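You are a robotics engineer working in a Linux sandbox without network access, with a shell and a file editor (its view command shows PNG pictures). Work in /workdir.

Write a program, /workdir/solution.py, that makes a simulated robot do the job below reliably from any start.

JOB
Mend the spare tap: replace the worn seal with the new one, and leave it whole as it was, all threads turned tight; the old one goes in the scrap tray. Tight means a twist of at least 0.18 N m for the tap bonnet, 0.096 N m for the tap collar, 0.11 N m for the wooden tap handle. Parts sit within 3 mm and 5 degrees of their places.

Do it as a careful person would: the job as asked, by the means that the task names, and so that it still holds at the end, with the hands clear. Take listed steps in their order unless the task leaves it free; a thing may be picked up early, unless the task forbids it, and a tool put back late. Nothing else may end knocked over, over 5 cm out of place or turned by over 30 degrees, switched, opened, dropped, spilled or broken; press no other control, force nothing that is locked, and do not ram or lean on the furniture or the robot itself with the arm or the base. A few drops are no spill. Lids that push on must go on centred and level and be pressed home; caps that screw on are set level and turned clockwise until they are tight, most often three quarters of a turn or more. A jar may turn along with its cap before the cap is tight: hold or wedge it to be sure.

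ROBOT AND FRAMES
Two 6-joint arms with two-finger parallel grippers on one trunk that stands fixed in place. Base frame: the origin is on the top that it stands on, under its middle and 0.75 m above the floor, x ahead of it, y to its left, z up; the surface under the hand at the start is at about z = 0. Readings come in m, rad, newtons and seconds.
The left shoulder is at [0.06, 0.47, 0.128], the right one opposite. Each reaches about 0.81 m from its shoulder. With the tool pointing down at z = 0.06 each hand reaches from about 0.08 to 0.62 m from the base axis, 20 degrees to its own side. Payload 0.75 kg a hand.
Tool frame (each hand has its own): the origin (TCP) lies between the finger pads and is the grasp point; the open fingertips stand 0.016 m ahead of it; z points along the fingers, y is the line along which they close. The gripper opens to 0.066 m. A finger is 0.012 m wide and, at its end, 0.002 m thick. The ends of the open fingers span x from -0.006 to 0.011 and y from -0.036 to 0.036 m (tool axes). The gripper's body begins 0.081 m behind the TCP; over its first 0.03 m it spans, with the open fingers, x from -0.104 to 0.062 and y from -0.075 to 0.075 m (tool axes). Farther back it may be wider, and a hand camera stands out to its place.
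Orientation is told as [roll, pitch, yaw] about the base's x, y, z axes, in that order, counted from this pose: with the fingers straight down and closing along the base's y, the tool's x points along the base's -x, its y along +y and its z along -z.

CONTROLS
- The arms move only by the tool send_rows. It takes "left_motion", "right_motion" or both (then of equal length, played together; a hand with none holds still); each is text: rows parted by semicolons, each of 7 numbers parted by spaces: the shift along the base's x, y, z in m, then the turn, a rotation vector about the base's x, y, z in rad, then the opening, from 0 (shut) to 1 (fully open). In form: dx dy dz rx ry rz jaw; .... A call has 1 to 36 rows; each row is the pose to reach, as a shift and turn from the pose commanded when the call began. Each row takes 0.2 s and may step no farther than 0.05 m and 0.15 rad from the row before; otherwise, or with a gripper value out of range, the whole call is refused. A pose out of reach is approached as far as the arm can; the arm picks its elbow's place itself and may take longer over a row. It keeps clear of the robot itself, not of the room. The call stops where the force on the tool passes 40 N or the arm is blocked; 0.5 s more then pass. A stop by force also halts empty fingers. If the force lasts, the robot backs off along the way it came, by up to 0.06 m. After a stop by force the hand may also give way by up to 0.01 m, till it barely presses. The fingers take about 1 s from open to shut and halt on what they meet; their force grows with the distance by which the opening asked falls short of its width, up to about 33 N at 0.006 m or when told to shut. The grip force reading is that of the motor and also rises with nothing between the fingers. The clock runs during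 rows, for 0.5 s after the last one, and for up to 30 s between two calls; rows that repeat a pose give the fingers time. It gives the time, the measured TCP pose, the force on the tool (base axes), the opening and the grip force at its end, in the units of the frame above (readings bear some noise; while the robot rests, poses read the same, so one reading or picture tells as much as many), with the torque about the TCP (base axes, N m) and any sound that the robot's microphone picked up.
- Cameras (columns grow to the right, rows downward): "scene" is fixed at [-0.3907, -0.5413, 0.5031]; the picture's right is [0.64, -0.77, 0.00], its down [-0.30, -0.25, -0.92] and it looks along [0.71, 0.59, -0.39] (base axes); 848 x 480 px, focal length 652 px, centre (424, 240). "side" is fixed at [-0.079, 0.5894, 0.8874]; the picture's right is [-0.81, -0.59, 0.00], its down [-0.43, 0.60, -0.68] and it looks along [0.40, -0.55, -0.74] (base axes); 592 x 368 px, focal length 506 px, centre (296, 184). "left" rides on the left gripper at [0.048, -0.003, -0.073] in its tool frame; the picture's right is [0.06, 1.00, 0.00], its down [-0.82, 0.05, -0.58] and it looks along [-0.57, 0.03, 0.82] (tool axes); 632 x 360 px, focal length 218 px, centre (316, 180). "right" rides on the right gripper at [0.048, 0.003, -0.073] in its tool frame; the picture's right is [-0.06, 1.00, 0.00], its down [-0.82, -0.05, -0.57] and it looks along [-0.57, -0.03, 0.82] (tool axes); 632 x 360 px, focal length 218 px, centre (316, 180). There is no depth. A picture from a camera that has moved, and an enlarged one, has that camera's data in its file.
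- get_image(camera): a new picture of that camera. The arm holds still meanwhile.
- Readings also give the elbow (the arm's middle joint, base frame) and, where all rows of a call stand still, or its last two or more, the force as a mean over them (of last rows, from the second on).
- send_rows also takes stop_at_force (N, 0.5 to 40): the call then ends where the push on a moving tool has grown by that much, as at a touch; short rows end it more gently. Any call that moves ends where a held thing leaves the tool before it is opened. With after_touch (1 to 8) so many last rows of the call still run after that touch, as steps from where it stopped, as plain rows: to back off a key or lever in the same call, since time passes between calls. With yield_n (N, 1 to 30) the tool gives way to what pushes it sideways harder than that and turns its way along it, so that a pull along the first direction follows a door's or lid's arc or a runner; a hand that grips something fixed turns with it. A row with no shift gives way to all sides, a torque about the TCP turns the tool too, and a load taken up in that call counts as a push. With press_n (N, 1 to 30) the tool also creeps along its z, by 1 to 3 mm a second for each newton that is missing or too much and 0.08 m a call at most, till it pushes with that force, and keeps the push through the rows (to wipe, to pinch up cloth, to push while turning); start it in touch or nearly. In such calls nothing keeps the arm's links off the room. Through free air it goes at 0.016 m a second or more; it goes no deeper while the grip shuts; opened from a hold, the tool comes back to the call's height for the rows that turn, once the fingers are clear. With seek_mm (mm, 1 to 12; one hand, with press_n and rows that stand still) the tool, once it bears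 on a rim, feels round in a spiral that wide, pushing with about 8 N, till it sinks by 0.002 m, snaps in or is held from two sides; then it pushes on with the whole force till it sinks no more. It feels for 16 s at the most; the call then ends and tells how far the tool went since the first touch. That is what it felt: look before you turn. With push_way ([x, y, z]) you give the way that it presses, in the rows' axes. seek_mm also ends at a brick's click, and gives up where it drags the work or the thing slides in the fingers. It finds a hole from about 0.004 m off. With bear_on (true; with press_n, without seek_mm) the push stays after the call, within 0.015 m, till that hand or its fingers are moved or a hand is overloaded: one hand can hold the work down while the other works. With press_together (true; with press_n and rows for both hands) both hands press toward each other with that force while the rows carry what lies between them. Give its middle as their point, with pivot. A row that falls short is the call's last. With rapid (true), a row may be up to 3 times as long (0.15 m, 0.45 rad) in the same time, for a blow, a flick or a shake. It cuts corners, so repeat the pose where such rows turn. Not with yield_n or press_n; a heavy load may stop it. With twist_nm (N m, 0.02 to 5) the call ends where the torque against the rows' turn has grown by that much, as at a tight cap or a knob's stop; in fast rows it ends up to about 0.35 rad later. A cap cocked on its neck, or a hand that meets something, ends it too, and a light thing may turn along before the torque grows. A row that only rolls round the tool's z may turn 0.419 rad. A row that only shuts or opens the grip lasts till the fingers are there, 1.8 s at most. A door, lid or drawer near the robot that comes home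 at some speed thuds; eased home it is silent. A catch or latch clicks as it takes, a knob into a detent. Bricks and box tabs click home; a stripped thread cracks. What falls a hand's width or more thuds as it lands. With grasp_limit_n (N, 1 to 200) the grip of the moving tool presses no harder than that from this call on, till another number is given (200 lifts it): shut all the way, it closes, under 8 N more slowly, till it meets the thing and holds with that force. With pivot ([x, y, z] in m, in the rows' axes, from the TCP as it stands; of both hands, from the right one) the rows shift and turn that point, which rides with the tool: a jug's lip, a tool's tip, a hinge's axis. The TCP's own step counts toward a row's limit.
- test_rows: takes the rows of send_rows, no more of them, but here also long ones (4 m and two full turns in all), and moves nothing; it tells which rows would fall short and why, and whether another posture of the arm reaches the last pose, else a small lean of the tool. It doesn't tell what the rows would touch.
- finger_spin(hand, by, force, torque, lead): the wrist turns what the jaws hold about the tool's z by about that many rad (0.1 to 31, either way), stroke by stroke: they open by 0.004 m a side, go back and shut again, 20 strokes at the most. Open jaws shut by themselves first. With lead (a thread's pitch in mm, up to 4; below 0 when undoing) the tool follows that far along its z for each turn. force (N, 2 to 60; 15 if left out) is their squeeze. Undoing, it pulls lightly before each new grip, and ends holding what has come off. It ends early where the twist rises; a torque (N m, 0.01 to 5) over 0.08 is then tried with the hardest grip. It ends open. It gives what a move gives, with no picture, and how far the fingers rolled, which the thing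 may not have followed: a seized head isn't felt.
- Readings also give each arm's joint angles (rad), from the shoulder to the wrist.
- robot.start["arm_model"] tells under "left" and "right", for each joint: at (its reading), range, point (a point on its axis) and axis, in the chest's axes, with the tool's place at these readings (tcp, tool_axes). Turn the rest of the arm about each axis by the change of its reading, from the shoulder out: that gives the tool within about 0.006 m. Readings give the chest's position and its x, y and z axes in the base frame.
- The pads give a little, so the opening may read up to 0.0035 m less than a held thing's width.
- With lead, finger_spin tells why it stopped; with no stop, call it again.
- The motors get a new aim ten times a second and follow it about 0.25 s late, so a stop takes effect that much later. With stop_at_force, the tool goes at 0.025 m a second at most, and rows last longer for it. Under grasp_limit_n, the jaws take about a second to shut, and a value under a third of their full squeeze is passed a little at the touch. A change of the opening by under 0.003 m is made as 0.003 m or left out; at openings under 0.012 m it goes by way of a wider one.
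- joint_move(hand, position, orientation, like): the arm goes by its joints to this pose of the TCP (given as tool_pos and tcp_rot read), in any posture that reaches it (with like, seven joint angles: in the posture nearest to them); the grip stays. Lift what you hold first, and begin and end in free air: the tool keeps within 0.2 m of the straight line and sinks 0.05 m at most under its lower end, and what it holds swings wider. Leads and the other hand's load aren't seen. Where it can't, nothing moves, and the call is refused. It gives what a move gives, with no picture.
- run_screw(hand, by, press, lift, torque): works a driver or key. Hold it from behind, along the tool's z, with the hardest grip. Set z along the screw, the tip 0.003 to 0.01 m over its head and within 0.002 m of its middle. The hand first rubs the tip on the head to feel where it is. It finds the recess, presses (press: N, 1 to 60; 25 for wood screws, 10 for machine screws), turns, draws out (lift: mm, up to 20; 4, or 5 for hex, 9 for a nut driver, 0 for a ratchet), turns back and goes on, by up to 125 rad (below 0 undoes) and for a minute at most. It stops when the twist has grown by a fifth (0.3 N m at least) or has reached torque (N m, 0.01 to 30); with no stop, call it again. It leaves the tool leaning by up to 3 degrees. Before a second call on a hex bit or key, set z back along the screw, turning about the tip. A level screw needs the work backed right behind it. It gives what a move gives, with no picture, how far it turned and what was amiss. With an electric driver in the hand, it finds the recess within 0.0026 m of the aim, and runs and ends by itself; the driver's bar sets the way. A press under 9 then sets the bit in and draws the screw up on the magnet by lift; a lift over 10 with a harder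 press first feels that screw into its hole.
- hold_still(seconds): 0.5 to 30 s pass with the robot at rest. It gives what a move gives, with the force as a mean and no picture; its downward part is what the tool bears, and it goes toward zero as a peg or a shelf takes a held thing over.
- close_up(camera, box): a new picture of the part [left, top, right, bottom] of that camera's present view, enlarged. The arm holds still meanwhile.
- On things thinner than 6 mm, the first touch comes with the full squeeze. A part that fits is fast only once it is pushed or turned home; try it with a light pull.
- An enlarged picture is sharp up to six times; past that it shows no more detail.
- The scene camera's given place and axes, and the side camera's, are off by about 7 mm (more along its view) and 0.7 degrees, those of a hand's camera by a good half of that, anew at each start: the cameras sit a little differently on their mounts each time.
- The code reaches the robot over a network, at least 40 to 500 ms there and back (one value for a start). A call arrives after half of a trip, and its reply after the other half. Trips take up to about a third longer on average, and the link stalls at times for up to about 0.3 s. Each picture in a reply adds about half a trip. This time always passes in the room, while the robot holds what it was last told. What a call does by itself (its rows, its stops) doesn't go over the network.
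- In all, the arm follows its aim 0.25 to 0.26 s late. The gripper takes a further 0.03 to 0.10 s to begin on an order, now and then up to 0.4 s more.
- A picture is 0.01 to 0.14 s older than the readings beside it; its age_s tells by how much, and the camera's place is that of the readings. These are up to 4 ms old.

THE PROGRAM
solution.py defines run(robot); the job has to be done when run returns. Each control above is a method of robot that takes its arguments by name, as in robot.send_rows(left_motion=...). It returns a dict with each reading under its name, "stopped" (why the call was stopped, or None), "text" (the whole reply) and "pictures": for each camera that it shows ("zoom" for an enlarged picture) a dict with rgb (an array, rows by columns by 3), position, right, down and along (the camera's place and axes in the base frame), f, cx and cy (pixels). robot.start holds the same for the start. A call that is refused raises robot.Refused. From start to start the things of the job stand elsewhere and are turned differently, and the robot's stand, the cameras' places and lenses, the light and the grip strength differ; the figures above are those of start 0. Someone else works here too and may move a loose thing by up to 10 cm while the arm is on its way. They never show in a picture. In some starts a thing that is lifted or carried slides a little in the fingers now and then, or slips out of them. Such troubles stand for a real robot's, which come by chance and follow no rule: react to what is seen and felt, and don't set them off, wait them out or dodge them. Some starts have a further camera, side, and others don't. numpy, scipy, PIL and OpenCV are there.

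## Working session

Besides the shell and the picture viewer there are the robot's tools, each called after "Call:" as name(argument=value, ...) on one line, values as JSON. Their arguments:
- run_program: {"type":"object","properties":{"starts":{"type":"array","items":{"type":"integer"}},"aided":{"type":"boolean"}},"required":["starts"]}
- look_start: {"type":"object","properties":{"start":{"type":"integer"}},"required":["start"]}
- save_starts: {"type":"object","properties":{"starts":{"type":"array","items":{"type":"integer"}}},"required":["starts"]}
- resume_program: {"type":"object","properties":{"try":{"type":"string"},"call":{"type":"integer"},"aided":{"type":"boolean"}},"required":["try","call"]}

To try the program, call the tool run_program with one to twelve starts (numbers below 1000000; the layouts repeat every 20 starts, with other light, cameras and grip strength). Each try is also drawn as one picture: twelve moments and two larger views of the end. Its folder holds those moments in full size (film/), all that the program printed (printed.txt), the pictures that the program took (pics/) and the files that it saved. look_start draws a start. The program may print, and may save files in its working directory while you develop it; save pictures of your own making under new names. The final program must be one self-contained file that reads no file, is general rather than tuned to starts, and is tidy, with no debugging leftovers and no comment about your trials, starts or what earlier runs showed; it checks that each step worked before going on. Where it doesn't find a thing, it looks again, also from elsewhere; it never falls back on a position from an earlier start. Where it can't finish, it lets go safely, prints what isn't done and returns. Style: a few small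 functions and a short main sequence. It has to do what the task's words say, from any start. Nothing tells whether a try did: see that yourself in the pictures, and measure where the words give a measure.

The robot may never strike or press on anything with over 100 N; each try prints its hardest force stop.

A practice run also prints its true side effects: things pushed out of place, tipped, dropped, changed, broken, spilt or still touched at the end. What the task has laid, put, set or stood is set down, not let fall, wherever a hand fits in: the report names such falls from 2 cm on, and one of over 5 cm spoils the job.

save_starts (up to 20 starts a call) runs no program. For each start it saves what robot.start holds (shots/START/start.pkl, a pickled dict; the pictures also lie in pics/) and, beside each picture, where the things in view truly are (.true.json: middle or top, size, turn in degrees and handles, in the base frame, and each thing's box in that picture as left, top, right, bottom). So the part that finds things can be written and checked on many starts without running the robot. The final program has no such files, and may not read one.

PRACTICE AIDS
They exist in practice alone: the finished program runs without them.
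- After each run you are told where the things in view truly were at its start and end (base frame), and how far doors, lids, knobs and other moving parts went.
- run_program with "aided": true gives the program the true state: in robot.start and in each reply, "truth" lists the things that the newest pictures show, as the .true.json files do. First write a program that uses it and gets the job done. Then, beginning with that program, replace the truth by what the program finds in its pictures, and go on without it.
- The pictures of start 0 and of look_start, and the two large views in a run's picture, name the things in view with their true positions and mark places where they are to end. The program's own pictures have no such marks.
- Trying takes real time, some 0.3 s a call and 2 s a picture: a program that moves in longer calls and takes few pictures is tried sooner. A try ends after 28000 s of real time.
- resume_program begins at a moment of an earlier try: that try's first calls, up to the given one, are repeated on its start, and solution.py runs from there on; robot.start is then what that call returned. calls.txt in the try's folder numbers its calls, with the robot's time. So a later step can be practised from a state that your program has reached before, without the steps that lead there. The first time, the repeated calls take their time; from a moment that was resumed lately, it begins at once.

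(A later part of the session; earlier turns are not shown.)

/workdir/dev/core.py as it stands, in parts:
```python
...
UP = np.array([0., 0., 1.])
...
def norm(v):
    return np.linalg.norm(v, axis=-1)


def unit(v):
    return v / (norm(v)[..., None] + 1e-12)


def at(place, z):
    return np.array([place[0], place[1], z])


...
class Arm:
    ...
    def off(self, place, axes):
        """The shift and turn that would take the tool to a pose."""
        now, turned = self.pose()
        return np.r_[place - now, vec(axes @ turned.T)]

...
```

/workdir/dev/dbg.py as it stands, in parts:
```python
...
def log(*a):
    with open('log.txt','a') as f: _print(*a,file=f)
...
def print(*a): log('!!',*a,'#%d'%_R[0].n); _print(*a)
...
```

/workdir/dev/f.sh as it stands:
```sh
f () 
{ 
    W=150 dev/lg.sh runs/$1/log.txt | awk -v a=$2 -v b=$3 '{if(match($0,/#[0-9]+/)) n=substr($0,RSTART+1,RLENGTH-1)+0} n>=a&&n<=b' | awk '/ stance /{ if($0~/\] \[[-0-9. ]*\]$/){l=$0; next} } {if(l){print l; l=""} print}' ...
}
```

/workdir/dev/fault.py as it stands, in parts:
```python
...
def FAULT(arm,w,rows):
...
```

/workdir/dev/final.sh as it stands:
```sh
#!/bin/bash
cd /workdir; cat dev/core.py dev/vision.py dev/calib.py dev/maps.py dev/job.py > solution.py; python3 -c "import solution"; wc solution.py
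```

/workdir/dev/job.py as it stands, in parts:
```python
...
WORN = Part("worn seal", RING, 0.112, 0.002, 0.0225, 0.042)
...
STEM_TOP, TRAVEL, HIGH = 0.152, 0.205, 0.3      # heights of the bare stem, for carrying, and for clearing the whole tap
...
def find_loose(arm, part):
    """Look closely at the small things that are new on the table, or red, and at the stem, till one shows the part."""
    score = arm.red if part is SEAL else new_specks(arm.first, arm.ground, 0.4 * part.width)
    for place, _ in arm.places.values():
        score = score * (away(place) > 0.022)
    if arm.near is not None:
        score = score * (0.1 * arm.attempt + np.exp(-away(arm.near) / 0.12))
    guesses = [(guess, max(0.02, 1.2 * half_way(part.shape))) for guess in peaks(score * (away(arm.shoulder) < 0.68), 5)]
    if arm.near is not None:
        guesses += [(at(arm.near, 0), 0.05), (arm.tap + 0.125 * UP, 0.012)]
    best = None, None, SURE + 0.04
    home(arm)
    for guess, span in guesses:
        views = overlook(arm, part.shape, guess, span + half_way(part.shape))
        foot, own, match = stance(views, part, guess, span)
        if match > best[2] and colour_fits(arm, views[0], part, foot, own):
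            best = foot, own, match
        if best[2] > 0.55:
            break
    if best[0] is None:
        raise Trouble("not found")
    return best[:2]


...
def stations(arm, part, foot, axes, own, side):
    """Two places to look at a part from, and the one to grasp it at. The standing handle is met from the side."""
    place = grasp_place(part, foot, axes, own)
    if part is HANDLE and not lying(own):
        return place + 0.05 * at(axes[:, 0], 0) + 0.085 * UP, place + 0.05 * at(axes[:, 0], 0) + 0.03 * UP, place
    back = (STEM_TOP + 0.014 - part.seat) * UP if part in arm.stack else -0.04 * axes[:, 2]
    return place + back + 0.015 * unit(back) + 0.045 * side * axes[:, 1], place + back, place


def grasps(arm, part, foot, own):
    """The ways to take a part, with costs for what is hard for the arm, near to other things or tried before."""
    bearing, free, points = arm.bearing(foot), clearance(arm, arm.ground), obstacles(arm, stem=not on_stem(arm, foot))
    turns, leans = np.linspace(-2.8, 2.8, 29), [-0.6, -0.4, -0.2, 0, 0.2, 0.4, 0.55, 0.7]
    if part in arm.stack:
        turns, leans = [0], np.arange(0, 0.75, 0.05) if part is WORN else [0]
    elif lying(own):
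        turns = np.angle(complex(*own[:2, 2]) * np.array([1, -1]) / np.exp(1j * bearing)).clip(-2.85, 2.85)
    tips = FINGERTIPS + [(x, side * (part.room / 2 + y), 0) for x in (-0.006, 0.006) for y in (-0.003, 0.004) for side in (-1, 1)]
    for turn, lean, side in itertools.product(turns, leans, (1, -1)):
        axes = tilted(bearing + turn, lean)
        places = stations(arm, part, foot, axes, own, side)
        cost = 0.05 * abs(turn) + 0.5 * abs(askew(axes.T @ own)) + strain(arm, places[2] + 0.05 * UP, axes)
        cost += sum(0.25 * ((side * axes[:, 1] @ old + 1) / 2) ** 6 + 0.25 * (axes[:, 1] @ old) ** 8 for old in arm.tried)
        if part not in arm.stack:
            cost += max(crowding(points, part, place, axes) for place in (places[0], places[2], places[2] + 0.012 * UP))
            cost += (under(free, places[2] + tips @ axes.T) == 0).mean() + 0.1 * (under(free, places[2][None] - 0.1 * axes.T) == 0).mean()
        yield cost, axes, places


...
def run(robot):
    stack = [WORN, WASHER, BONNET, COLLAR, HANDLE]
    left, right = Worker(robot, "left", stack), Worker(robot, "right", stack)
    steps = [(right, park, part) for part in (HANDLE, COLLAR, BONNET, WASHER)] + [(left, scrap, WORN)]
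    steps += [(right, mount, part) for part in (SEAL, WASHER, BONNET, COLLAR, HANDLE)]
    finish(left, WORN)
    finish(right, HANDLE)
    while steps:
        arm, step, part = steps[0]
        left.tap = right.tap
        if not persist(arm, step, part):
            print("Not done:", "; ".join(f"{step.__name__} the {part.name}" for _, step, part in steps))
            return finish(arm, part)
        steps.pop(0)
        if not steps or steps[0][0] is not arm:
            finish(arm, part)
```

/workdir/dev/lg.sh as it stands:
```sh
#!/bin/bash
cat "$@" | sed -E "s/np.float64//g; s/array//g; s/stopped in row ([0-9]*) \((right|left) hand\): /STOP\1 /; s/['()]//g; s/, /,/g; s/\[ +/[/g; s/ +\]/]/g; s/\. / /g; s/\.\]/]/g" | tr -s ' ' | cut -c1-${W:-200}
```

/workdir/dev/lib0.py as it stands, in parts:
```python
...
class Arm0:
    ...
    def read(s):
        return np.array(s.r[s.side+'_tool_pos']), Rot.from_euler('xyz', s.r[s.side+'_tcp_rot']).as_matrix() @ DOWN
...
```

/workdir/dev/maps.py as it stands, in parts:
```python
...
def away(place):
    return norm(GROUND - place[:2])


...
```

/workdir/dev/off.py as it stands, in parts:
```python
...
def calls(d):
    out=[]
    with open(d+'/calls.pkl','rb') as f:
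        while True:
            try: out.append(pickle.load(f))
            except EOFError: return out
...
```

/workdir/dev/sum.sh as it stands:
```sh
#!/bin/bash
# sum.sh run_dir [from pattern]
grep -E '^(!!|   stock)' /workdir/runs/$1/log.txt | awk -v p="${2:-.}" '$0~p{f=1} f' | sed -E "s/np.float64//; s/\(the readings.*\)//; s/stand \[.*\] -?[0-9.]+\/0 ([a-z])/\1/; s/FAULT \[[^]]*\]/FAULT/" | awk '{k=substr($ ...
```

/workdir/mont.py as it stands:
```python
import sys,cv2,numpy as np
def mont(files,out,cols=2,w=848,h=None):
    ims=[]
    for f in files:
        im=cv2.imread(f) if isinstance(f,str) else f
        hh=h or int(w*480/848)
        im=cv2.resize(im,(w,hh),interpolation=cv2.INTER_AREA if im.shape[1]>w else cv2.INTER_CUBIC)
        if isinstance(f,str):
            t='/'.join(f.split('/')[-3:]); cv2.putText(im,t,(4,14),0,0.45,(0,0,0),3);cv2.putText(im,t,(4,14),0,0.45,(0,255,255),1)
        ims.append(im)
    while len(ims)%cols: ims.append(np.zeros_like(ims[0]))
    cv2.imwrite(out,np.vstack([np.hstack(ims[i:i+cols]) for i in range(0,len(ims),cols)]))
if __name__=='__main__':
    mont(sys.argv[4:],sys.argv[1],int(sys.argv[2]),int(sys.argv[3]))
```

Call:
run_program(starts=[210,211,212,213,214,215,216,217,218,219], aided=true)

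```text
start 210: the program ran to its end; ended at 2053 s after 1452 calls; force stops 0; side effects: none; picture: runs/036_start210/film.png
truly, at the start (base frame, m): spare tap stand middle [0.303, -0.091, 0.076], turned -54.0 degrees; new seal middle [0.257, -0.341, 0.027], turned -95.0 degrees; tap bonnet middle [0.303, -0.091, 0.117], turned -54.0 degrees; tap collar middle [0.303, -0.091, 0.14], turned -54.0 degrees; wooden tap handle middle [0.303, -0.091, 0.193], turned -54.0 degrees; tap scrap top [0.354, 0.15, 0.004], turned -93.0 degrees; scrap tray middle [0.354, 0.15, 0.013], turned -93.0 degrees; seal board middle [0.257, -0.341, 0.017], turned -95.0 degrees; spare tap leaflet middle [0.598, -0.002, 0.133], turned -81.0 degrees
truly, at the end (base frame, m): 
collar: the fingers are empty
worn seal: the fingers are empty
bonnet: not seen where it should be
collar: the fingers are empty
handle: the fingers are empty

start 211: the program ran to its end; ended at 3361 s after 1045 calls; force stops 0; side effects: none; picture: runs/036_start211/film.png
truly, at the start (base frame, m): spare tap stand middle [0.149, -0.143, 0.076], turned -93.0 degrees; new seal middle [0.161, -0.322, 0.027], turned -63.0 degrees; tap bonnet middle [0.149, -0.143, 0.117], turned -93.0 degrees; tap collar middle [0.149, -0.143, 0.14], turned -93.0 degrees; wooden tap handle middle [0.149, -0.143, 0.193], turned -93.0 degrees; tap scrap top [0.248, 0.179, 0.004], turned -106.0 degrees; seal board middle [0.161, -0.322, 0.017], turned -63.0 degrees; spare tap leaflet middle [0.492, -0.091, 0.133], turned -83.0 degrees; scrap tray middle [0.248, 0.179, 0.013], turned -106.0 degrees
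truly, at the end (base frame, m): spare tap stand middle [0.149, -0.143, 0.076], turned -93.0 degrees; new seal middle [0.161, -0.323, 0.027], turned -63.0 degrees; friction washer middle [0.149, -0.144, 0.121], turned -96.0 degrees; tap bonnet middle [0.036, -0.343, 0.016], turned 109.0 degrees; tap collar middle [0.342, -0.464, 0.006], turned 174.0 degrees; wooden tap handle middle [0.486, -0.389, 0.047], turned -50.0 degrees; worn seal middle [0.149, -0.144, 0.115], turned -96.0 degrees; tap scrap top [0.248, 0.179, 0.004], turned -106.0 degrees; seal board middle [0.161, -0.322, 0.017], turned -63.0 degrees; scrap tray middle [0.248, 0.179, 0.013], turned -106.0 degrees
handle: the fingers are empty
collar: the fingers are empty
bonnet: the fingers are empty
bonnet: not found
bonnet: not found
bonnet: not found
bonnet: not found
bonnet: not found
bonnet: not found
bonnet: not found
bonnet: not found
bonnet: not found
Not done: park the bonnet; park the washer; scrap the worn seal; mount the new seal; mount the washer; mount the bonnet; mount the collar; mount the handle

start 212: the program ran to its end; ended at 1978 s after 1294 calls; force stops 0; side effects: none; picture: runs/036_start212/film.png
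truly, at the start (base frame, m): spare tap stand middle [0.178, -0.075, 0.076], turned -101.0 degrees; new seal middle [0.143, -0.247, 0.027], turned -118.0 degrees; tap bonnet middle [0.178, -0.075, 0.117], turned -101.0 degrees; tap collar middle [0.178, -0.075, 0.14], turned -101.0 degrees; wooden tap handle middle [0.178, -0.075, 0.193], turned -101.0 degrees; tap scrap top [0.173, 0.117, 0.004], turned -76.0 degrees; seal board middle [0.143, -0.247, 0.017], turned -118.0 degrees; spare tap leaflet middle [0.446, 0.074, 0.133], turned -72.0 degrees
truly, at the end (base frame, m): spare tap stand middle [0.178, -0.075, 0.076], turned -102.0 degrees; friction washer middle [0.178, -0.075, 0.121], turned 0.0 degrees; tap bonnet middle [0.178, -0.075, 0.117], turned -37.0 degrees; tap collar middle [0.178, -0.075, 0.14], turned 117.0 degrees; wooden tap handle middle [0.178, -0.075, 0.193], turned 41.0 degrees; worn seal middle [0.172, 0.118, 0.007], turned -100.0 degrees; tap scrap top [0.173, 0.115, 0.004], turned -76.0 degrees; seal board middle [0.143, -0.247, 0.017], turned -118.0 degrees
collar: the fingers are empty
washer: the fingers are empty
collar: the fingers are empty
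handle: the fingers are empty

start 213: the program ran to its end; ended at 1835 s after 1544 calls; force stops 0; side effects: tap bonnet was dropped, not set down; tap handle was dropped, not set down; picture: runs/036_start213/film.png
truly, at the start (base frame, m): spare tap stand middle [0.173, -0.086, 0.076], turned -58.0 degrees; new seal middle [0.177, -0.29, 0.027], turned -108.0 degrees; tap bonnet middle [0.173, -0.086, 0.117], turned -58.0 degrees; tap collar middle [0.173, -0.086, 0.14], turned -58.0 degrees; wooden tap handle middle [0.173, -0.086, 0.193], turned -58.0 degrees; tap scrap top [0.27, 0.178, 0.004], turned -103.0 degrees; spare tap leaflet middle [0.497, -0.128, 0.133], turned -89.0 degrees; scrap tray middle [0.27, 0.178, 0.013], turned -103.0 degrees; seal board middle [0.177, -0.29, 0.017], turned -108.0 degrees
truly, at the end (base frame, m): spare tap stand middle [0.173, -0.086, 0.076], turned -58.0 degrees; new seal middle [0.173, -0.086, 0.115], turned 39.0 degrees; tap bonnet middle [0.173, -0.086, 0.117], turned 130.0 degrees; tap collar middle [0.173, -0.086, 0.14], turned 1.0 degrees; wooden tap handle middle [0.173, -0.086, 0.193], turned 47.0 degrees; worn seal middle [0.268, 0.179, 0.007], turned -36.0 degrees; tap scrap top [0.27, 0.177, 0.004], turned -103.0 degrees; seal board middle [0.178, -0.29, 0.017], turned -108.0 degrees; scrap tray middle [0.27, 0.177, 0.013], turned -103.0 degrees
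handle: the fingers are empty
bonnet: the fingers are empty
washer: the fingers are empty
new seal: the fingers are empty
washer: not seen where it should be
bonnet: the fingers are empty
handle: the fingers are empty

start 214: the program ran to its end; ended at 1609 s after 1359 calls; force stops 0; side effects: none; picture: runs/036_start214/film.png
truly, at the start (base frame, m): spare tap stand middle [0.325, -0.018, 0.076], turned -145.0 degrees; new seal middle [0.298, -0.221, 0.027], turned -76.0 degrees; tap bonnet middle [0.325, -0.018, 0.117], turned -145.0 degrees; tap collar middle [0.325, -0.018, 0.14], turned -145.0 degrees; wooden tap handle middle [0.325, -0.018, 0.193], turned -145.0 degrees; tap scrap top [0.306, 0.22, 0.004], turned -106.0 degrees; scrap tray middle [0.306, 0.22, 0.013], turned -106.0 degrees; seal board middle [0.298, -0.221, 0.017], turned -76.0 degrees; spare tap leaflet middle [0.593, -0.049, 0.133], turned -82.0 degrees
truly, at the end (base frame, m): spare tap stand middle [0.325, -0.018, 0.076], turned -145.0 degrees; new seal middle [0.325, -0.018, 0.115], turned 79.0 degrees; tap bonnet middle [0.325, -0.018, 0.117], turned 12.0 degrees; tap collar middle [0.325, -0.018, 0.14], turned -88.0 degrees; wooden tap handle middle [0.325, -0.018, 0.193], turned -26.0 degrees; worn seal middle [0.306, 0.219, 0.007], turned -127.0 degrees; tap scrap top [0.307, 0.219, 0.004], turned -106.0 degrees; seal board middle [0.299, -0.221, 0.017], turned -77.0 degrees; scrap tray middle [0.307, 0.219, 0.013], turned -106.0 degrees
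collar: the hand cannot get there
bonnet: the hand cannot get there
washer: the hand cannot get there
washer: the fingers are empty
bonnet: the fingers are empty

start 215: the program ran to its end; ended at 2414 s after 1793 calls; force stops 0; side effects: tap handle was dropped, not set down; tap bonnet was dropped, not set down; picture: runs/036_start215/film.png
truly, at the start (base frame, m): spare tap stand middle [0.171, -0.034, 0.076], turned -70.0 degrees; new seal middle [0.224, -0.272, 0.027], turned -81.0 degrees; tap bonnet middle [0.171, -0.034, 0.117], turned -70.0 degrees; tap collar middle [0.171, -0.034, 0.14], turned -70.0 degrees; wooden tap handle middle [0.171, -0.034, 0.193], turned -70.0 degrees; tap scrap top [0.301, 0.153, 0.004], turned -84.0 degrees; scrap tray middle [0.301, 0.153, 0.013], turned -84.0 degrees; seal board middle [0.224, -0.272, 0.017], turned -81.0 degrees; spare tap leaflet middle [0.544, -0.052, 0.133], turned -91.0 degrees
truly, at the end (base frame, m): spare tap stand middle [0.171, -0.034, 0.076], turned -70.0 degrees; new seal middle [0.171, -0.035, 0.115], turned 87.0 degrees; tap bonnet middle [0.171, -0.034, 0.117], turned -20.0 degrees; tap collar middle [0.171, -0.034, 0.14], turned -47.0 degrees; wooden tap handle middle [0.171, -0.034, 0.193], turned -126.0 degrees; worn seal middle [0.297, 0.154, 0.007], turned -108.0 degrees; tap scrap top [0.301, 0.153, 0.004], turned -84.0 degrees; seal board middle [0.226, -0.263, 0.017], turned -85.0 degrees; scrap tray middle [0.301, 0.153, 0.013], turned -84.0 degrees
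handle: the fingers are empty
collar: the fingers are empty
bonnet: the fingers are empty
washer: the fingers are empty
worn seal: the fingers are empty
washer: the fingers are empty
bonnet: the fingers are empty
collar: the fingers are empty
handle: the fingers are empty

start 216: the program ran to its end; ended at 3000 s after 1763 calls; force stops 0; side effects: none; picture: runs/036_start216/film.png
truly, at the start (base frame, m): spare tap stand middle [0.248, -0.088, 0.076], turned -63.0 degrees; new seal middle [0.203, -0.288, 0.027], turned -80.0 degrees; tap bonnet middle [0.248, -0.088, 0.117], turned -63.0 degrees; tap collar middle [0.248, -0.088, 0.14], turned -63.0 degrees; wooden tap handle middle [0.248, -0.088, 0.193], turned -63.0 degrees; tap scrap top [0.288, 0.144, 0.004], turned -79.0 degrees; scrap tray middle [0.288, 0.144, 0.013], turned -79.0 degrees; seal board middle [0.203, -0.288, 0.017], turned -80.0 degrees; spare tap leaflet middle [0.542, -0.028, 0.133], turned -97.0 degrees
truly, at the end (base frame, m): 
handle: the fingers are empty
collar: the fingers are empty
bonnet: the fingers are empty
new seal: the fingers are empty
new seal: the held thing left the tool
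new seal: the held thing left the tool
new seal: not found
new seal: the hand cannot get there
new seal: not seen where it should be
new seal: not seen where it should be
new seal: not seen where it should be
new seal: something is in the way
new seal: something is in the way
Not done: mount the new seal; mount the washer; mount the bonnet; mount the collar; mount the handle

start 217: the program ran to its end; ended at 4342 s after 2048 calls; force stops 0; side effects: tap collar on the floor; picture: runs/036_start217/film.png
truly, at the start (base frame, m): spare tap stand middle [0.18, -0.02, 0.076], turned -121.0 degrees; new seal middle [0.11, -0.303, 0.027], turned -101.0 degrees; tap bonnet middle [0.18, -0.02, 0.117], turned -121.0 degrees; tap collar middle [0.18, -0.02, 0.14], turned -121.0 degrees; wooden tap handle middle [0.18, -0.02, 0.193], turned -121.0 degrees; tap scrap top [0.198, 0.193, 0.004], turned -87.0 degrees; spare tap leaflet middle [0.448, 0.051, 0.133], turned -79.0 degrees; scrap tray middle [0.198, 0.193, 0.013], turned -87.0 degrees; seal board middle [0.11, -0.303, 0.017], turned -101.0 degrees
truly, at the end (base frame, m): spare tap stand middle [0.18, -0.02, 0.076], turned -121.0 degrees; new seal middle [0.181, -0.02, 0.115], turned 39.0 degrees; friction washer middle [0.18, -0.021, 0.121], turned 168.0 degrees; tap bonnet middle [0.18, -0.02, 0.117], turned -3.0 degrees; tap collar middle [1.637, -1.57, -0.739], turned -180.0 degrees; wooden tap handle middle [0.507, -0.482, 0.047], turned -71.0 degrees; worn seal middle [0.341, -0.499, 0.003], turned 175.0 degrees; tap scrap top [0.2, 0.219, 0.004], turned -86.0 degrees; seal board middle [0.11, -0.301, 0.017], turned -101.0 degrees; scrap tray middle [0.2, 0.219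, 0.013], turned -86.0 degrees
handle: the fingers are empty
collar: the fingers are empty
bonnet: the fingers are empty
washer: the fingers are empty
washer: the fingers are empty
collar: the fingers are empty
collar: not seen where it should be
collar: not seen where it should be
collar: not seen where it should be
collar: not seen where it should be
collar: not seen where it should be
collar: the hand cannot get there
collar: not seen where it should be
collar: not seen where it should be
collar: not seen where it should be
Not done: mount the collar; mount the handle

start 218: the program ran to its end; ended at 2103 s after 1699 calls; force stops 0; side effects: tap handle was dropped, not set down; tap bonnet was dropped, not set down; picture: runs/036_start218/film.png
truly, at the start (base frame, m): spare tap stand middle [0.244, -0.142, 0.076], turned -69.0 degrees; new seal middle [0.269, -0.36, 0.027], turned -86.0 degrees; tap bonnet middle [0.244, -0.142, 0.117], turned -69.0 degrees; tap collar middle [0.244, -0.142, 0.14], turned -69.0 degrees; wooden tap handle middle [0.244, -0.142, 0.193], turned -69.0 degrees; tap scrap top [0.347, 0.106, 0.004], turned -63.0 degrees; seal board middle [0.269, -0.36, 0.017], turned -86.0 degrees; spare tap leaflet middle [0.591, -0.112, 0.133], turned -78.0 degrees
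truly, at the end (base frame, m): spare tap stand middle [0.243, -0.142, 0.076], turned -69.0 degrees; new seal middle [0.243, -0.142, 0.115], turned 27.0 degrees; tap bonnet middle [0.243, -0.142, 0.117], turned 55.0 degrees; tap collar middle [0.243, -0.142, 0.14], turned -1.0 degrees; wooden tap handle middle [0.243, -0.142, 0.193], turned -98.0 degrees; worn seal middle [0.348, 0.105, 0.007], turned -48.0 degrees; tap scrap top [0.347, 0.106, 0.004], turned -63.0 degrees; seal board middle [0.27, -0.36, 0.017], turned -86.0 degrees
handle: the fingers are empty
collar: the fingers are empty
bonnet: the fingers are empty
new seal: the fingers are empty
washer: not seen where it should be
bonnet: the fingers are empty
collar: the fingers are empty
handle: the fingers are empty

start 219: the program ran to its end; ended at 1749 s after 1390 calls; force stops 0; side effects: none; picture: runs/036_start219/film.png
truly, at the start (base frame, m): spare tap stand middle [0.346, -0.071, 0.076], turned -36.0 degrees; new seal middle [0.293, -0.306, 0.027], turned -82.0 degrees; tap bonnet middle [0.346, -0.071, 0.117], turned -36.0 degrees; tap collar middle [0.346, -0.071, 0.14], turned -36.0 degrees; wooden tap handle middle [0.346, -0.071, 0.193], turned -36.0 degrees; tap scrap top [0.318, 0.133, 0.004], turned -100.0 degrees; scrap tray middle [0.318, 0.133, 0.013], turned -100.0 degrees; seal board middle [0.293, -0.306, 0.017], turned -82.0 degrees; spare tap leaflet middle [0.597, -0.063, 0.133], turned -84.0 degrees
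truly, at the end (base frame, m): spare tap stand middle [0.346, -0.071, 0.076], turned -36.0 degrees; new seal middle [0.346, -0.072, 0.115], turned 85.0 degrees; tap bonnet middle [0.346, -0.071, 0.117], turned 69.0 degrees; tap collar middle [0.346, -0.071, 0.14], turned -20.0 degrees; wooden tap handle middle [0.346, -0.071, 0.193], turned -148.0 degrees; worn seal middle [0.312, 0.132, 0.007], turned -27.0 degrees; tap scrap top [0.318, 0.133, 0.004], turned -100.0 degrees; seal board middle [0.293, -0.305, 0.017], turned -82.0 degrees
collar: the held thing left the tool
collar: the held thing left the tool
bonnet: the fingers are empty
washer: the fingers are empty
bonnet: the fingers are empty
```

```bash
cd /workdir; dev/sum.sh 036_start217 bonnet 32; grep -E "^(==|   truth|   picked)" runs/036_start217/log.txt | sed -E 's/stand \[[^]]*\] \S+ //' | cut -c1-140 | sed -n 8,30p
```

```text
!! bonnet: the fingers are empty #472
 stock 2 bonnet [165,-83,22] 149.0/0
!! FAULT to tap 0.337 z 0.212
!! washer: the fingers are empty #605
 stock 1 washer [187,-343,3] -139.0/0
 stock 1 worn [180,-20,115] -121.0/0
!! FAULT to tap 0.530 z 0.213
!! washer: the fingers are empty #882
 stock 1 washer [281,-550,3] -68.0/180
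!! FAULT to tap 0.593 z 0.205
!! collar: the fingers are empty #1169
 stock 3 collar [1637,-1570,-739] -180.0/90
!! collar: not seen where it should be #1247
!! collar: not seen where it should be #1464
!! collar: not seen where it should be #1542
!! collar: not seen where it should be #1622
!! collar: not seen where it should be #1702
!! collar: the hand cannot get there #1805
!! collar: not seen where it should be #1882
!! collar: not seen where it should be #1962
!! collar: not seen where it should be #2042
!! Not done: mount the collar; mount the handle #2042
   truth collar [346, -490, 11] -104.0/90
== park_bonnet call 395 t 519.8
   picked bonnet [182, -20, 173] -72.0/2
   picked bonnet [166, -82, 33] 149.0/0
   truth bonnet [358, -411, 11] 140.0/0
== park_washer call 564 t 732.0
   picked washer [180, -20, 161] -120.0/0
   picked washer [186, -344, 15] -139.0/1
   truth washer [331, -575, 3] 153.0/0
== scrap_seal call 698 t 6.4
   picked new [110, -303, 27] -101.0/0 worn [181, -21, 163] -121.0/1
   truth new [110, -303, 27] -101.0/0 worn [199, 188, 7] -107.0/0
== mount_seal call 783 t 886.0
   picked new [110, -300, 39] -100.0/1 worn [199, 188, 7] -107.0/0
   truth new [181, -20, 115] 39.0/0 worn [199, 188, 7] -107.0/0
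== mount_washer call 850 t 1050.6
   picked washer [332, -575, 13] 153.0/0
   picked washer [281, -551, 14] -69.0/180
   truth washer [180, -21, 121] 168.0/180
== mount_bonnet call 993 t 1238.1
   picked bonnet [358, -410, 24] 140.0/0
   truth bonnet [180, -20, 117] -3.0/0
== mount_collar call 1121 t 1421.8
```

```bash
cd /workdir && dev/sum.sh 036_start211 "collar: the" 8; ls runs/036_start211/map*; . dev/f.sh; f 036_start211 430 505 120 | grep -E "standing|stance|!!|stock" | head -30; python3 - <<'EOF'
import cv2,glob,numpy as np,re
fs=sorted(glob.glob('/workdir/runs/036_start211/map*right.png'),key=lambda f:int(re.search(r'map(\d+)',f)[1]))
ims=[cv2.imread(f)[:300,:420] for f in (fs[0],fs[3])]
for im in ims: cv2.circle(im,(int((-.343+.75)/.002),int((.036+.05)/.002)),16,(255,0,255),1)
cv2.imwrite('/tmp/m.jpg',cv2.resize(np.hstack(ims),None,fx=1.5,fy=1.5))
EOF
```

```text
!! collar: the fingers are empty #267
 stock 3 collar [207,-343,14] 167.0/0
!! FAULT to tap 0.104 z 0.211
!! bonnet: the fingers are empty #427
 stock 2 bonnet [36,-343,16] 109.0/90
!! bonnet: not found #495
!! bonnet: not found #564
!! bonnet: not found #632
runs/036_start211/map1010_right.png
runs/036_start211/map157_right.png
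runs/036_start211/map304_right.png
runs/036_start211/map39_right.png
runs/036_start211/map464_right.png
runs/036_start211/map533_right.png
runs/036_start211/map601_right.png
runs/036_start211/map669_right.png
runs/036_start211/map737_right.png
runs/036_start211/map806_right.png
runs/036_start211/map874_right.png
runs/036_start211/map942_right.png
 stock 2 [0.152 -0.1462 -0.0008] facing -95 stand [149,-143,76] -93.0/0 bonnet [36,-343,16] 109.0/90
 fit v072 standing [99.4 -82 -5.1] d [3.4 -14 -17.1] s 0.16 tool [-0.7 -11.7 364.1] 
 fit v074 standing [112.4 -89.1 25.4] d [16.4 -21.1 -8.6] s 0.12 tool [-10.3 -11.4 331.6] 
 fit v220 stance [101 -64 11.4] d [0.5 -0.6 0.7] s 0.37 tool [-21.8 -0.6 358.3] [3.4 47.4]
 fit v222 standing [163.9 -321.8 -5.1] d [-2.1 12.2 -17.1] s 0.26 tool [-35.4 4.1 318.7] 
 fit v224 standing [162.1 -324.3 19.2] d [-3.9 9.7 -14.8] s 0.31 tool [-28.9 7.2 295.2] 
 fit v370 stance [171.6 -314.5 1.4] d [-0.5 -0.9 -3.6] s 0.33 tool [-44.8 3.7 310.6] [-28.8 -25]
 fit v372 standing [210.3 -137.5 -1.7] d [-3.7 -3.5 -13.7] s 0.16 tool [-16 0.8 347.5] 
 fit v374 standing [212.1 -133.7 16.9] d [-1.9 0.3 -17.1] s 0.09 tool [-27.1 3.3 332.3] 
 fit v520 stance [214.4 -148.6 21.3] d [-0.2 -1.3 -1.2] s 0.25 tool [-17.6 -4.1 322.2] [-56.1 11.7]
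 fit v522 standing [514.5 -399.4 27.9] d [6.5 0.6 15.9] s 0.22 tool [-53.5 6.3 327.1] 
 fit v524 standing [516.5 -379.2 45.3] d [8.5 20.8 11.3] s 0.16 tool [-63.2 28.9 316.8] 
 fit v670 stance [491.7 -386 17.6] d [0.3 0 -0.3] s 0.32 tool [-29.4 20.6 331.6] [5 -56.8]
 fit v672 standing [96.5 -381.7 -0.3] d [-19.5 -3.7 -12.3] s 0.11 tool [-7 11.6 332.8] 
 fit v674 standing [98.4 -381.8 18.8] d [-17.6 -3.8 -15.2] s 0.16 tool [-1.4 12.4 314.3] 
 fit v820 stance [137.1 -367.4 11.5] d [-0.1 -0.7 -2.7] s 0.30 tool [-34.3 -12.6 306.9] [-51.3 -25.3]
 fit v822 standing [163.3 -322.3 -6.8] d [8.2 -43.5 -18.8] s 0.37 tool [10.9 -26.7 315.1] 
 fit v824 standing [162.5 -324.1 20.8] d [7.4 -45.3 -13.2] s 0.39 tool [13.4 -23.3 287.9] 
 fit v970 stance [171.2 -313.3 0.8] d [-0.2 -0.8 -3.5] s 0.39 tool [-0.5 -28.7 307] [-25.7 -29.7]
 fit v972 standing [148.4 -142.9 119.2] d [-3.6 3.4 -17] s 0.11 tool [-17.7 -1.1 243.6] 
 fit v974 standing [155.7 -154.3 150.8] d [3.7 -8.1 -7.5] s 0.11 tool [-28.4 -1.5 211] 
 fit v1120 stance [163.2 -151.6 136.2] d [-0 -0 0.1] s 0.22 tool [-26.1 -11.8 223.7] [-57.2 2.6]
!! bonnet: not found #495
```

View /tmp/m.jpg

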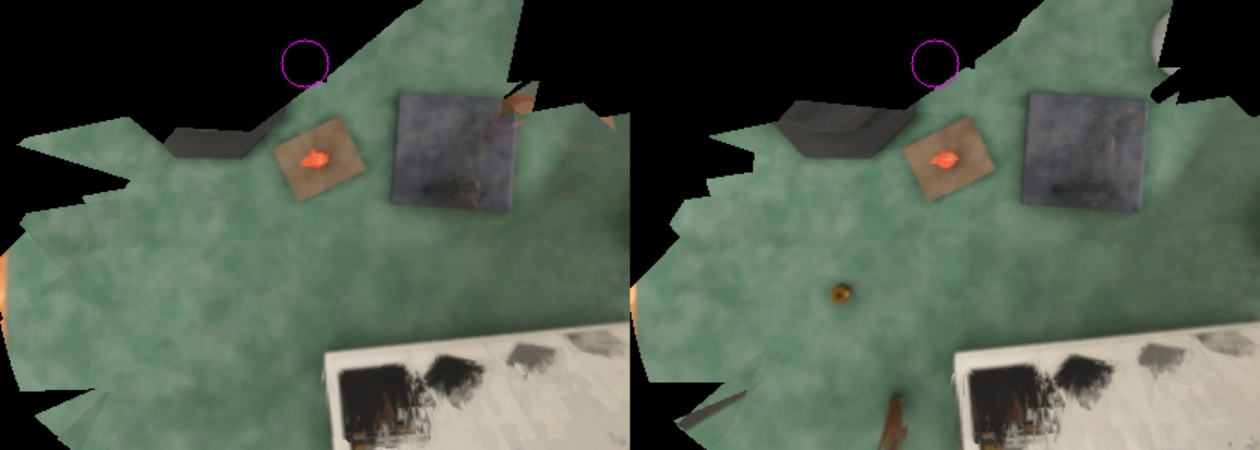

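```bash
cd /workdir && dev/sum.sh 036_start216 "new seal" 24; . dev/f.sh; grep -n "cannot get" runs/036_start214/log.txt; dev/sum.sh 036_start214 . 8;  n=$(grep -m1 -o "cannot get there #[0-9]*" runs/036_start214/log.txt | grep -o "[0-9]*$"); python3 - <<EOF
exec(open('/workdir/dev/off.py').read())
import collections
C=calls('runs/036_start214'); k=[c for c in C if $n-160<c[0]<=$n and c[1]=='test_rows']
print(len(k)); print(k[0][2]); print(k[0][3]['text'][:500]); print(k[-1][3]['text'][:400])
EOF
```

```text
!! new seal: the fingers are empty #718
 stock 0 new [350,-191,11] 25.0/90
!! new seal: the held thing left the tool #846
 stock 0 new [67,-128,11] -1.0/90
!! new seal: the held thing left the tool #924
 stock 0 new [49,47,3] 57.0/179
!! new seal: not found #993
!! new seal: the hand cannot get there #1199
!! new seal: not seen where it should be #1275
!! new seal: not seen where it should be #1357
!! new seal: not seen where it should be #1437
!! new seal: something is in the way #1551
!! new seal: something is in the way #1757
!! Not done: mount the new seal; mount the washer; mount the bonnet; mount the collar; mount the handle #1757
164:!! collar: the hand cannot get there #176
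272:!! bonnet: the hand cannot get there #297
381:!! washer: the hand cannot get there #419
 stock 5 handle [325,-18,193] -145.0/0
!! collar: the hand cannot get there #176
 stock 4 collar [325,-18,140] -145.0/0
!! bonnet: the hand cannot get there #297
 stock 3 bonnet [325,-18,117] -149.0/0
!! washer: the hand cannot get there #419
 stock 2 washer [325,-18,121] -145.0/0
 stock 1 worn [325,-18,115] -145.0/0
4
{'right_motion': '0.00000 0.00000 0.00000 0.00000 0.00000 0.00000 1.00000; 0.12090 0.05378 -0.03079 -0.45304 0.65367 -0.18680 1.00000; 0.12090 0.05378 -0.03079 -0.45304 0.65367 -0.18680 1.00000; 0.12090 0.05378 -0.03079 -0.45304 0.65367 -0.18680 1.00000; 0.12090 0.05378 -0.08579 -0.45304 0.65367 -0.18680 1.00000; 0.14689 0.09649 -0.11579 -0.45304 0.65367 -0.18680 1.00000'}
every row is in reach
right hand would fall short: row 4 (row 4: the arm is stretched; short by 0.005 m and 0.0 rad; another posture of the arm reaches the last pose)
```

```bash
cd /workdir && . dev/f.sh; W=150 dev/lg.sh runs/036_start216/log.txt | awk '{if(match($0,/#[0-9]+/)) n=substr($0,RSTART+1,RLENGTH-1)+0} (n>=790&&n<=846)||(n>=912&&n<=924)' | grep -v -E "settle<|stance|standing|slide<appr|sweep" | cut -c1-150 | tail -42; python3 - <<'EOF'
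exec(open('/workdir/dev/off.py').read())
import collections,re
K=collections.Counter()
for d in glob.glob('runs/03[36]_*'):
    for c in calls(d):
        if c[1]=='test_rows':
            for m in re.findall(r'row \d+: ([^;)]*)(; short by)?',c[3]['text']): K[re.sub(r'\d+(\.\d+)?','N',m[0]+m[1])]+=1
print(K)
EOF
```

```text
 follow<travel<set_down #802 p [409.6 -352.5 57.4] t [-27.1 13.3] gap 17.6 F [4.6 1.5 -1] T 0.01 q6 0.58 
 fit v328 in_hand [403.4 -349.7 41.7] d [-0 -0.8 -7.6] s 0.51 tool [-2.5 -0.4 17.1] 
 touch_down<set_down<park #807 p [413.2 -348 18.6] t [-27.1 13.6] gap 17.6 F [-2 -0.2 0.2] T 0.0 q6 0.55 STOP14 the force on the tool changed by as mu
 touch_down<set_down<park #808 p [413.2 -348 18.1] t [-26.9 13.6] gap 17.6 F [0.5 -0.5 2.3] T 0.0 q6 0.55 STOP3 the force on the tool changed by as mu
 grip<set_down<park #809 p [413 -347.9 18] t [-26.9 13.6] gap 36.4 F [1.6 0.4 -0.3] T 0.02 q6 0.55 
 grip<set_down<park #810 p [412.2 -348.2 18.4] t [-27.1 13.7] gap 41.6 F [2.8 0.1 0] T 0.04 q6 0.55 
 fit v329 set_down [410.4 -346.6 5] d [5.2 -2.5 5] s 0.85 tool [-5.1 0.6 13.4] 
 follow<rise<cheapest #812 p [467.8 -374.9 120.5] t [-27 13.8] gap 41.6 F [-5 -1.1 0.1] T 0.0 q6 0.59 
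 follow<rise<cheapest #813 p [471.1 -377 202.4] t [-27.5 13.3] gap 41.6 F [-3.9 -0.9 -1.6] T -0.02 q6 0.69 
 grip<inspect<approach #815 p [471.1 -377.5 203] t [-27.5 13.3] gap 41.6 F [-4.7 -1 -1.8] T 0.01 q6 0.69 
 follow<travel<inspect #816 p [399.2 -301.9 201.1] t [-0.7 0.8] gap 41.6 F [4 2.2 1] T 0.01 q6 0.16 
 follow<travel<inspect #817 p [398 -305.2 85.7] t [0.9 0.7] gap 41.6 F [0.2 0.6 0.3] T -0.03 q6 0.16 
 follow<travel<inspect #818 p [397.1 -304.5 75.7] t [0.2 -0.5] gap 41.6 F [-1.1 -0.4 0.9] T -0.02 q6 0.17 
 fit v330 inspect [407.8 -345.2 6.7] d [-2.6 1.5 1.7] s 0.79 tool [3.1 -41.5 68.8] 
 inspect<approach<pick #821 p [412.7 -342.4 65.8] t [0 0] gap 41.6 F [0.1 0.1 1.2] T 0.03 q6 0.05 
 grip<clasp<pick #831 p [413.7 -344.6 21.4] t [-0.1 -0] gap 32.4 F [1.3 0.7 1.5] T 0.06 q6 0.04 
 fit v333 centre [410.5 -346.4 1.7] d [-0.1 0 0] s 0.65 tool [3 -0.3 17.7] 
 grip<clasp<pick #835 p [413.2 -345.4 18.7] t [0.4 0.2] gap 17.2 F [2.3 1.3 1.3] T -0.02 q6 0.04 
 relax<clasp<pick #836 p [413.7 -345.3 18.7] t [0.6 0.2] gap 17.2 F [-0.5 -0.8 2.2] T -0.03 q6 0.04 
 slide<pick<pick #837 p [413.9 -344.9 20.9] t [0.2 0.1] gap 17.2 F [-0.8 -0.9 -2.1] T 0.05 q6 0.04 
 slide<pick<pick #838 p [414.1 -345.1 23.5] t [-0.2 -0.1] gap 17.2 F [0.5 -0.6 -2.6] T 0.03 q6 0.04 
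 slide<pick<pick #839 p [414.1 -344.9 26.9] t [0 -0] gap 17.2 F [1.6 0.6 -1.9] T 0.05 q6 0.04 
 slide<pick<pick #840 p [414 -345.6 29.9] t [0 0] gap 17.2 F [0.3 0.8 -2.2] T 0.03 q6 0.04 
 slide<pick<pick #841 p [413.4 -345.9 30.2] t [-0.1 0.1] gap 17.2 F [0 0.4 -2.5] T 0.01 q6 0.04 
 slide<pick<pick #842 p [414.1 -345 31.4] t [-0 -0] gap 17.2 F [-0.4 0.3 -1.9] T 0.0 q6 0.04 
 picked stand [248,-88,76] -63.0/0 new [413,-349,15] 98.0/179 worn [288,148,7] -47.0/0
 follow<rise<travel #843 p [418.4 -341.8 205.1] t [0.1 0.1] gap 17.2 F [0.1 0.6 -2] T -0.03 q6 0.04 
 follow<travel<lower_on #844 p [298.5 -384.8 214] t [1.4 0.5] gap 17.2 F [1.8 1.1 1] T -0.01 q6 0.04 
 follow<travel<lower_on #845 p [165.5 -253.2 204.4] t [-0.3 -0.5] gap 17.2 F [-0.9 -1.2 -1.1] T -0.02 q6 0.04 
 follow<travel<lower_on #846 p [214.7 -146.7 204.9] t [0 0] gap 0.0 F [0.1 -0.2 0.3] T 0.0 q6 0.04 STOP5 the held thing left the tool; the comma heard
!! new seal: the held thing left the tool #846
 grip<clasp<pick #914 p [64.3 -119.2 20.6] t [-0.7 -22.4] gap 32.0 F [0 0.5 -1.7] T -0.04 q6 0.05 
 fit v491 centre [64 -129.9 11] d [0.2 -0 0] s 0.76 tool [5.5 0.1 13] 
 grip<clasp<pick #918 p [64.3 -120.5 18.9] t [-0.3 -22.3] gap 17.6 F [-0.2 2.2 0.6] T 0.01 q6 0.05 
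 relax<clasp<pick #919 p [64.3 -120.5 19] t [-0.3 -22.3] gap 17.6 F [-0.3 -0.5 0.2] T 0.04 q6 0.05 
 slide<pick<pick #920 p [64.9 -119.2 21.4] t [-0.3 -22.4] gap 17.6 F [-0.7 -0.8 -1.6] T -0.03 q6 0.05 
 slide<pick<pick #921 p [64.5 -118.4 24] t [-0.5 -22.1] gap 17.6 F [-0.3 3.7 -1.5] T 0.06 q6 0.05 
 slide<pick<pick #922 p [64.1 -118.9 27.7] t [-0.5 -22] gap 17.6 F [0.8 3.5 -2.1] T 0.03 q6 0.05 
 slide<pick<pick #923 p [64.2 -120.2 31.1] t [-0.6 -22.5] gap 17.6 F [0.2 -0.3 -2.8] T -0.02 q6 0.05 
 picked stand [248,-88,76] -63.0/0 new [67,-128,23] -1.0/90 worn [288,148,7] -47.0/0
 follow<rise<cheapest #924 p [64.8 -70.4 148.4] t [-0.6 -21.5] gap 0.0 F [0.3 -3 -1] T 0.01 q6 0.05 STOP5 the held thing left the tool; the comma hear
!! new seal: the held thing left the tool #924
Counter({"the arm would meet the robot's body; short by": 335, 'the arm is stretched; short by': 123, 'joint N at its end (N is at the shoulder': 39, "the arm can't take that pose from this posture; short by": 4})
```

```bash
cd /workdir && cat > /tmp/dr.py <<'EOF'
import glob,re,numpy as np
rows=[]
for d in sorted(glob.glob('runs/02[6-9]_*')+glob.glob('runs/03[0-6]_*')):
    try: L=open(d+'/log.txt').read().split('\n')
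    except: continue
    pend=None; fault=False; lastp=None; cur=None
    for l in L:
        m=re.match(r' \. \S+ #\d+ p \[(.*?)\]',l)
        if m: lastp=np.array(m[1].split(),float)
        if l.startswith('=='): cur=None
        if l.startswith('!! FAULT'): fault=True; continue
        m=re.match(r'!! ([a-z ]+): (.*?) ?#',l)
        if m:
            if ('left the tool' in m[2] or ('empty' in m[2] and fault)) and 'resumed' not in l: pend=(m[1],fault,lastp); cur=None
            elif cur is not None: cur['tr']+=1
            fault=False; continue
        if l.startswith('!! Not done') and cur is not None: cur['fail']=True
        m=re.match(r'   stock.*stand \[(.*?)\] \S+ \w+ \[(.*?)\] \S+/(\d+)',l)
        if m and pend:
            cur=dict(d=d[-12:].replace('_start','/'),part=pend[0],inj=pend[1],at=pend[2],p=np.array(m[2].split(','),float),stand=np.array(m[1].split(','),float),tilt=int(m[3]),tr=0,fail=False); rows.append(cur); pend=None
for inj in (False,True):
    R=[r for r in rows if r['inj']==inj]; dist=np.array([np.linalg.norm((r['p']-r['at'])[:2]) for r in R])
    print('injected' if inj else 'real',len(R),'roll mm pct 25/50/75/90',np.percentile(dist,[25,50,75,90]).round(),'fails',sum(r['fail'] for r in R))
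    for r in R:
        sh=np.array([60,470 if r['part']=='worn seal' else -470]); a=np.linalg.norm(r['p'][:2]-sh)
        if r['fail'] or r['tr']>=2 or a>600 or a<180: print('  ',r['d'],r['part'],'from',r['at'].round().astype(int),'to',r['p'].astype(int),r['tilt'],'sh %.0f'%a,'stand %.0f'%np.linalg.norm((r['p']-r['stand'])[:2]),'tr',r['tr'],'FAIL'*r['fail'])
print('real drop places',[(r['part'][:4],int(np.linalg.norm((r['at']-r['stand'])[:2])),int(r['at'][2])) for r in rows if not r['inj']])
EOF
python3 /tmp/dr.py
```

```text
real 10 roll mm pct 25/50/75/90 [  9.  46.  84. 122.] fails 1
   033/134 bonnet from [ 287 -439  181] to [ 301 -382   11] 180 sh 257 stand 365 tr 2 
   033/140 bonnet from [ 298 -505  137] to [ 344 -497   16] 90 sh 285 stand 428 tr 3 
   033/140 collar from [ 369 -552  204] to [ 356 -596    6] 180 sh 322 stand 527 tr 2 
   036/216 new seal from [ 65 -70 148] to [49 47  3] 179 sh 517 stand 240 tr 7 FAIL
injected 129 roll mm pct 25/50/75/90 [ 31.  77. 152. 238.] fails 9
   032/120 new seal from [ 156 -239  206] to [ 206 -256   11] 91 sh 259 stand 168 tr 9 FAIL
   032/122 handle from [258 -76 207] to [ 249 -107   24] 86 sh 409 stand 33 tr 3 
   032/122 bonnet from [258 -75 201] to [  59 -303   11] 0 sh 167 stand 304 tr 0 
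   032/122 new seal from [ 177 -252  205] to [ 275 -173   11] 52 sh 367 stand 95 tr 9 FAIL
   032/125 bonnet from [208 -47 209] to [ 41 -50  16] 90 sh 420 stand 159 tr 9 FAIL
   032/128 worn seal from [214 -59 204] to [495 277   3] 180 sh 476 stand 446 tr 9 FAIL
   032/129 washer from [218 -51 204] to [228 -61  14] 0 sh 442 stand 22 tr 9 FAIL
   032/138 washer from [ 185 -249  211] to [ 244 -370   11] 180 sh 209 stand 227 tr 3 
   032/138 worn seal from [ 230 -130  207] to [ 243 -143  115] 0 sh 640 stand 0 tr 0 
   033/134 worn seal from [320 -15 203] to [326 181   7] 0 sh 393 stand 199 tr 2 
   033/142 worn seal from [228 291 209] to [69 88 11] 90 sh 382 stand 259 tr 9 FAIL
   033/150 handle from [ 205 -261  209] to [ 193 -473   13] 86 sh 133 stand 398 tr 1 
   033/155 bonnet from [176 -37 206] to [169 -39 141] 34 sh 445 stand 5 tr 9 FAIL
   036/211 bonnet from [ 128 -224  212] to [  36 -343   16] 90 sh 129 stand 230 tr 9 FAIL
   036/215 bonnet from [ 125 -228  217] to [ 172 -560   11] 0 sh 144 stand 526 tr 0 
   036/217 washer from [ 118 -221  216] to [ 187 -343    3] 0 sh 180 stand 323 tr 0 
   036/217 collar from [ 305 -540  205] to [ 1637 -1570  -739] 90 sh 1923 stand 2127 tr 9 FAIL
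real drop places [('bonn', 423, 180), ('bonn', 425, 137), ('coll', 488, 204), ('wash', 346, 203), ('bonn', 399, 181), ('coll', 433, 145), ('new ', 67, 204), ('new ', 184, 148), ('coll', 398, 95), ('coll', 487, 62)]
```

```bash
cd /workdir && python3 - <<'EOF'
s=open('dev/job.py').read()
def rep(a,b,cnt=1):
    global s
    assert s.count(a)==cnt,(s.count(a),a)
    s=s.replace(a,b)
rep('''    back = (STEM_TOP + 0.014 - part.seat) * UP if part in arm.stack else -0.04 * axes[:, 2]
    return place + back + 0.015 * unit(back) + 0.045 * side * axes[:, 1], place + back, place
''','''    if part in arm.stack:
        hover, back = place + (STEM_TOP + 0.014 - part.seat) * UP, 0.015 * UP + 0.02 * at(axes[:, 0], 0)
    else:
        hover, back = place - 0.04 * axes[:, 2], -0.015 * axes[:, 2]
    return hover + back + 0.045 * side * axes[:, 1], hover, place
''')
rep('''        score = score * (away(place) > 0.022)
''','''        score = score * (away(place) > 0.022)
    if part is not WORN and arm.tray is not None:
        score = score * (away(arm.tray.mean(0)) > 0.09)
''')
rep('''        left.tap = right.tap
''','''        left.tap, right.tray = right.tap, left.tray
''')
open('dev/job.py','w').write(s)
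EOF
for d in 210 212 213 214 215 218 219; do for p in collar handle; do awk -v p="== mount_$p" 'index($0,p)==1{f=1;next} /^==/{f=0} f' runs/036_start$d/log.txt | grep "turn_in" | sed -E 's/.* \. ([a-z_]+).* T (\S+) q6 (\S+).*/\1:\2/; s/turn_in://; s/roll:/R/' | tr '\n' ' ' | sed -E "s/^(R[0-9.]+ |R-0.0[0-3] )*//; s/^/$d $p /"; echo; done; done; grep -h -o "heard.*\|crack.*" runs/036_*/log.txt | sed -E 's/[0-9.]+//g' | sort | uniq -c | sort -rn | head; tail -3 runs/036_start210/log.txt | cut -c1-150
```

```text
210 collar R-0.17 0.04 0.17 0.19 0.17 0.21 0.22 
210 handle R-0.16 0.07 0.16 0.18 0.23 0.19 0.2 0.23 0.24 
212 collar R-0.12 0.15 0.14 0.16 0.16 0.17 0.2 0.17 0.15 0.17 0.17 0.22 0.25 
212 handle R-0.06 0.06 0.26 0.21 
213 collar R-0.13 0.04 0.17 0.18 0.21 0.19 0.2 0.23 
213 handle R-0.08 0.07 0.16 0.14 0.2 0.16 0.2 0.21 0.21 0.2 0.21 0.24 0.21 0.26 
214 collar R-0.14 0.0 0.11 0.21 0.17 0.17 0.18 0.19 0.21 0.21 0.22 
214 handle R-0.19 -0.02 0.1 0.16 0.15 0.2 0.21 0.2 0.22 0.22 0.19 0.22 0.22 0.23 0.22 R0.21 R-0.17 -0.04 0.18 0.14 0.13 0.16 0.15 0.19 0.19 0.25 0.24 
215 collar R-0.15 0.07 0.2 0.17 0.17 0.22 0.21 
215 handle R-0.12 0.06 0.11 0.15 0.16 0.14 0.19 0.21 0.17 0.19 0.21 0.24 0.24 
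218 collar R-0.16 0.06 0.17 0.17 0.17 0.24 0.21 
218 handle R-0.15 0.06 0.18 0.19 0.17 0.21 0.19 0.2 0.23 0.24 
219 collar R-0.18 0.08 0.19 0.17 0.21 0.2 0.19 0.18 0.2 0.18 0.19 0.24 
219 handle R-0.12 0.07 0.17 0.16 0.2 0.19 0.2 0.2 0.22 0.17 0.23 0.23 0.22 0.26 
      3 heard: thud
 . follow<travel<home #1451 p [ 299.5 -487.8  319.9] t [-0.7  0.3] gap 63.8 F [-3.6  0.1 -2.5] T -0.01 q6 -0.04 
 . follow<travel<home #1452 p [ 286.1 -470.   322.7] t [0.6 0.1] gap 63.8 F [ 3.4 -1.2  2.6] T 0.03 q6 0.04 
== end 1452
```

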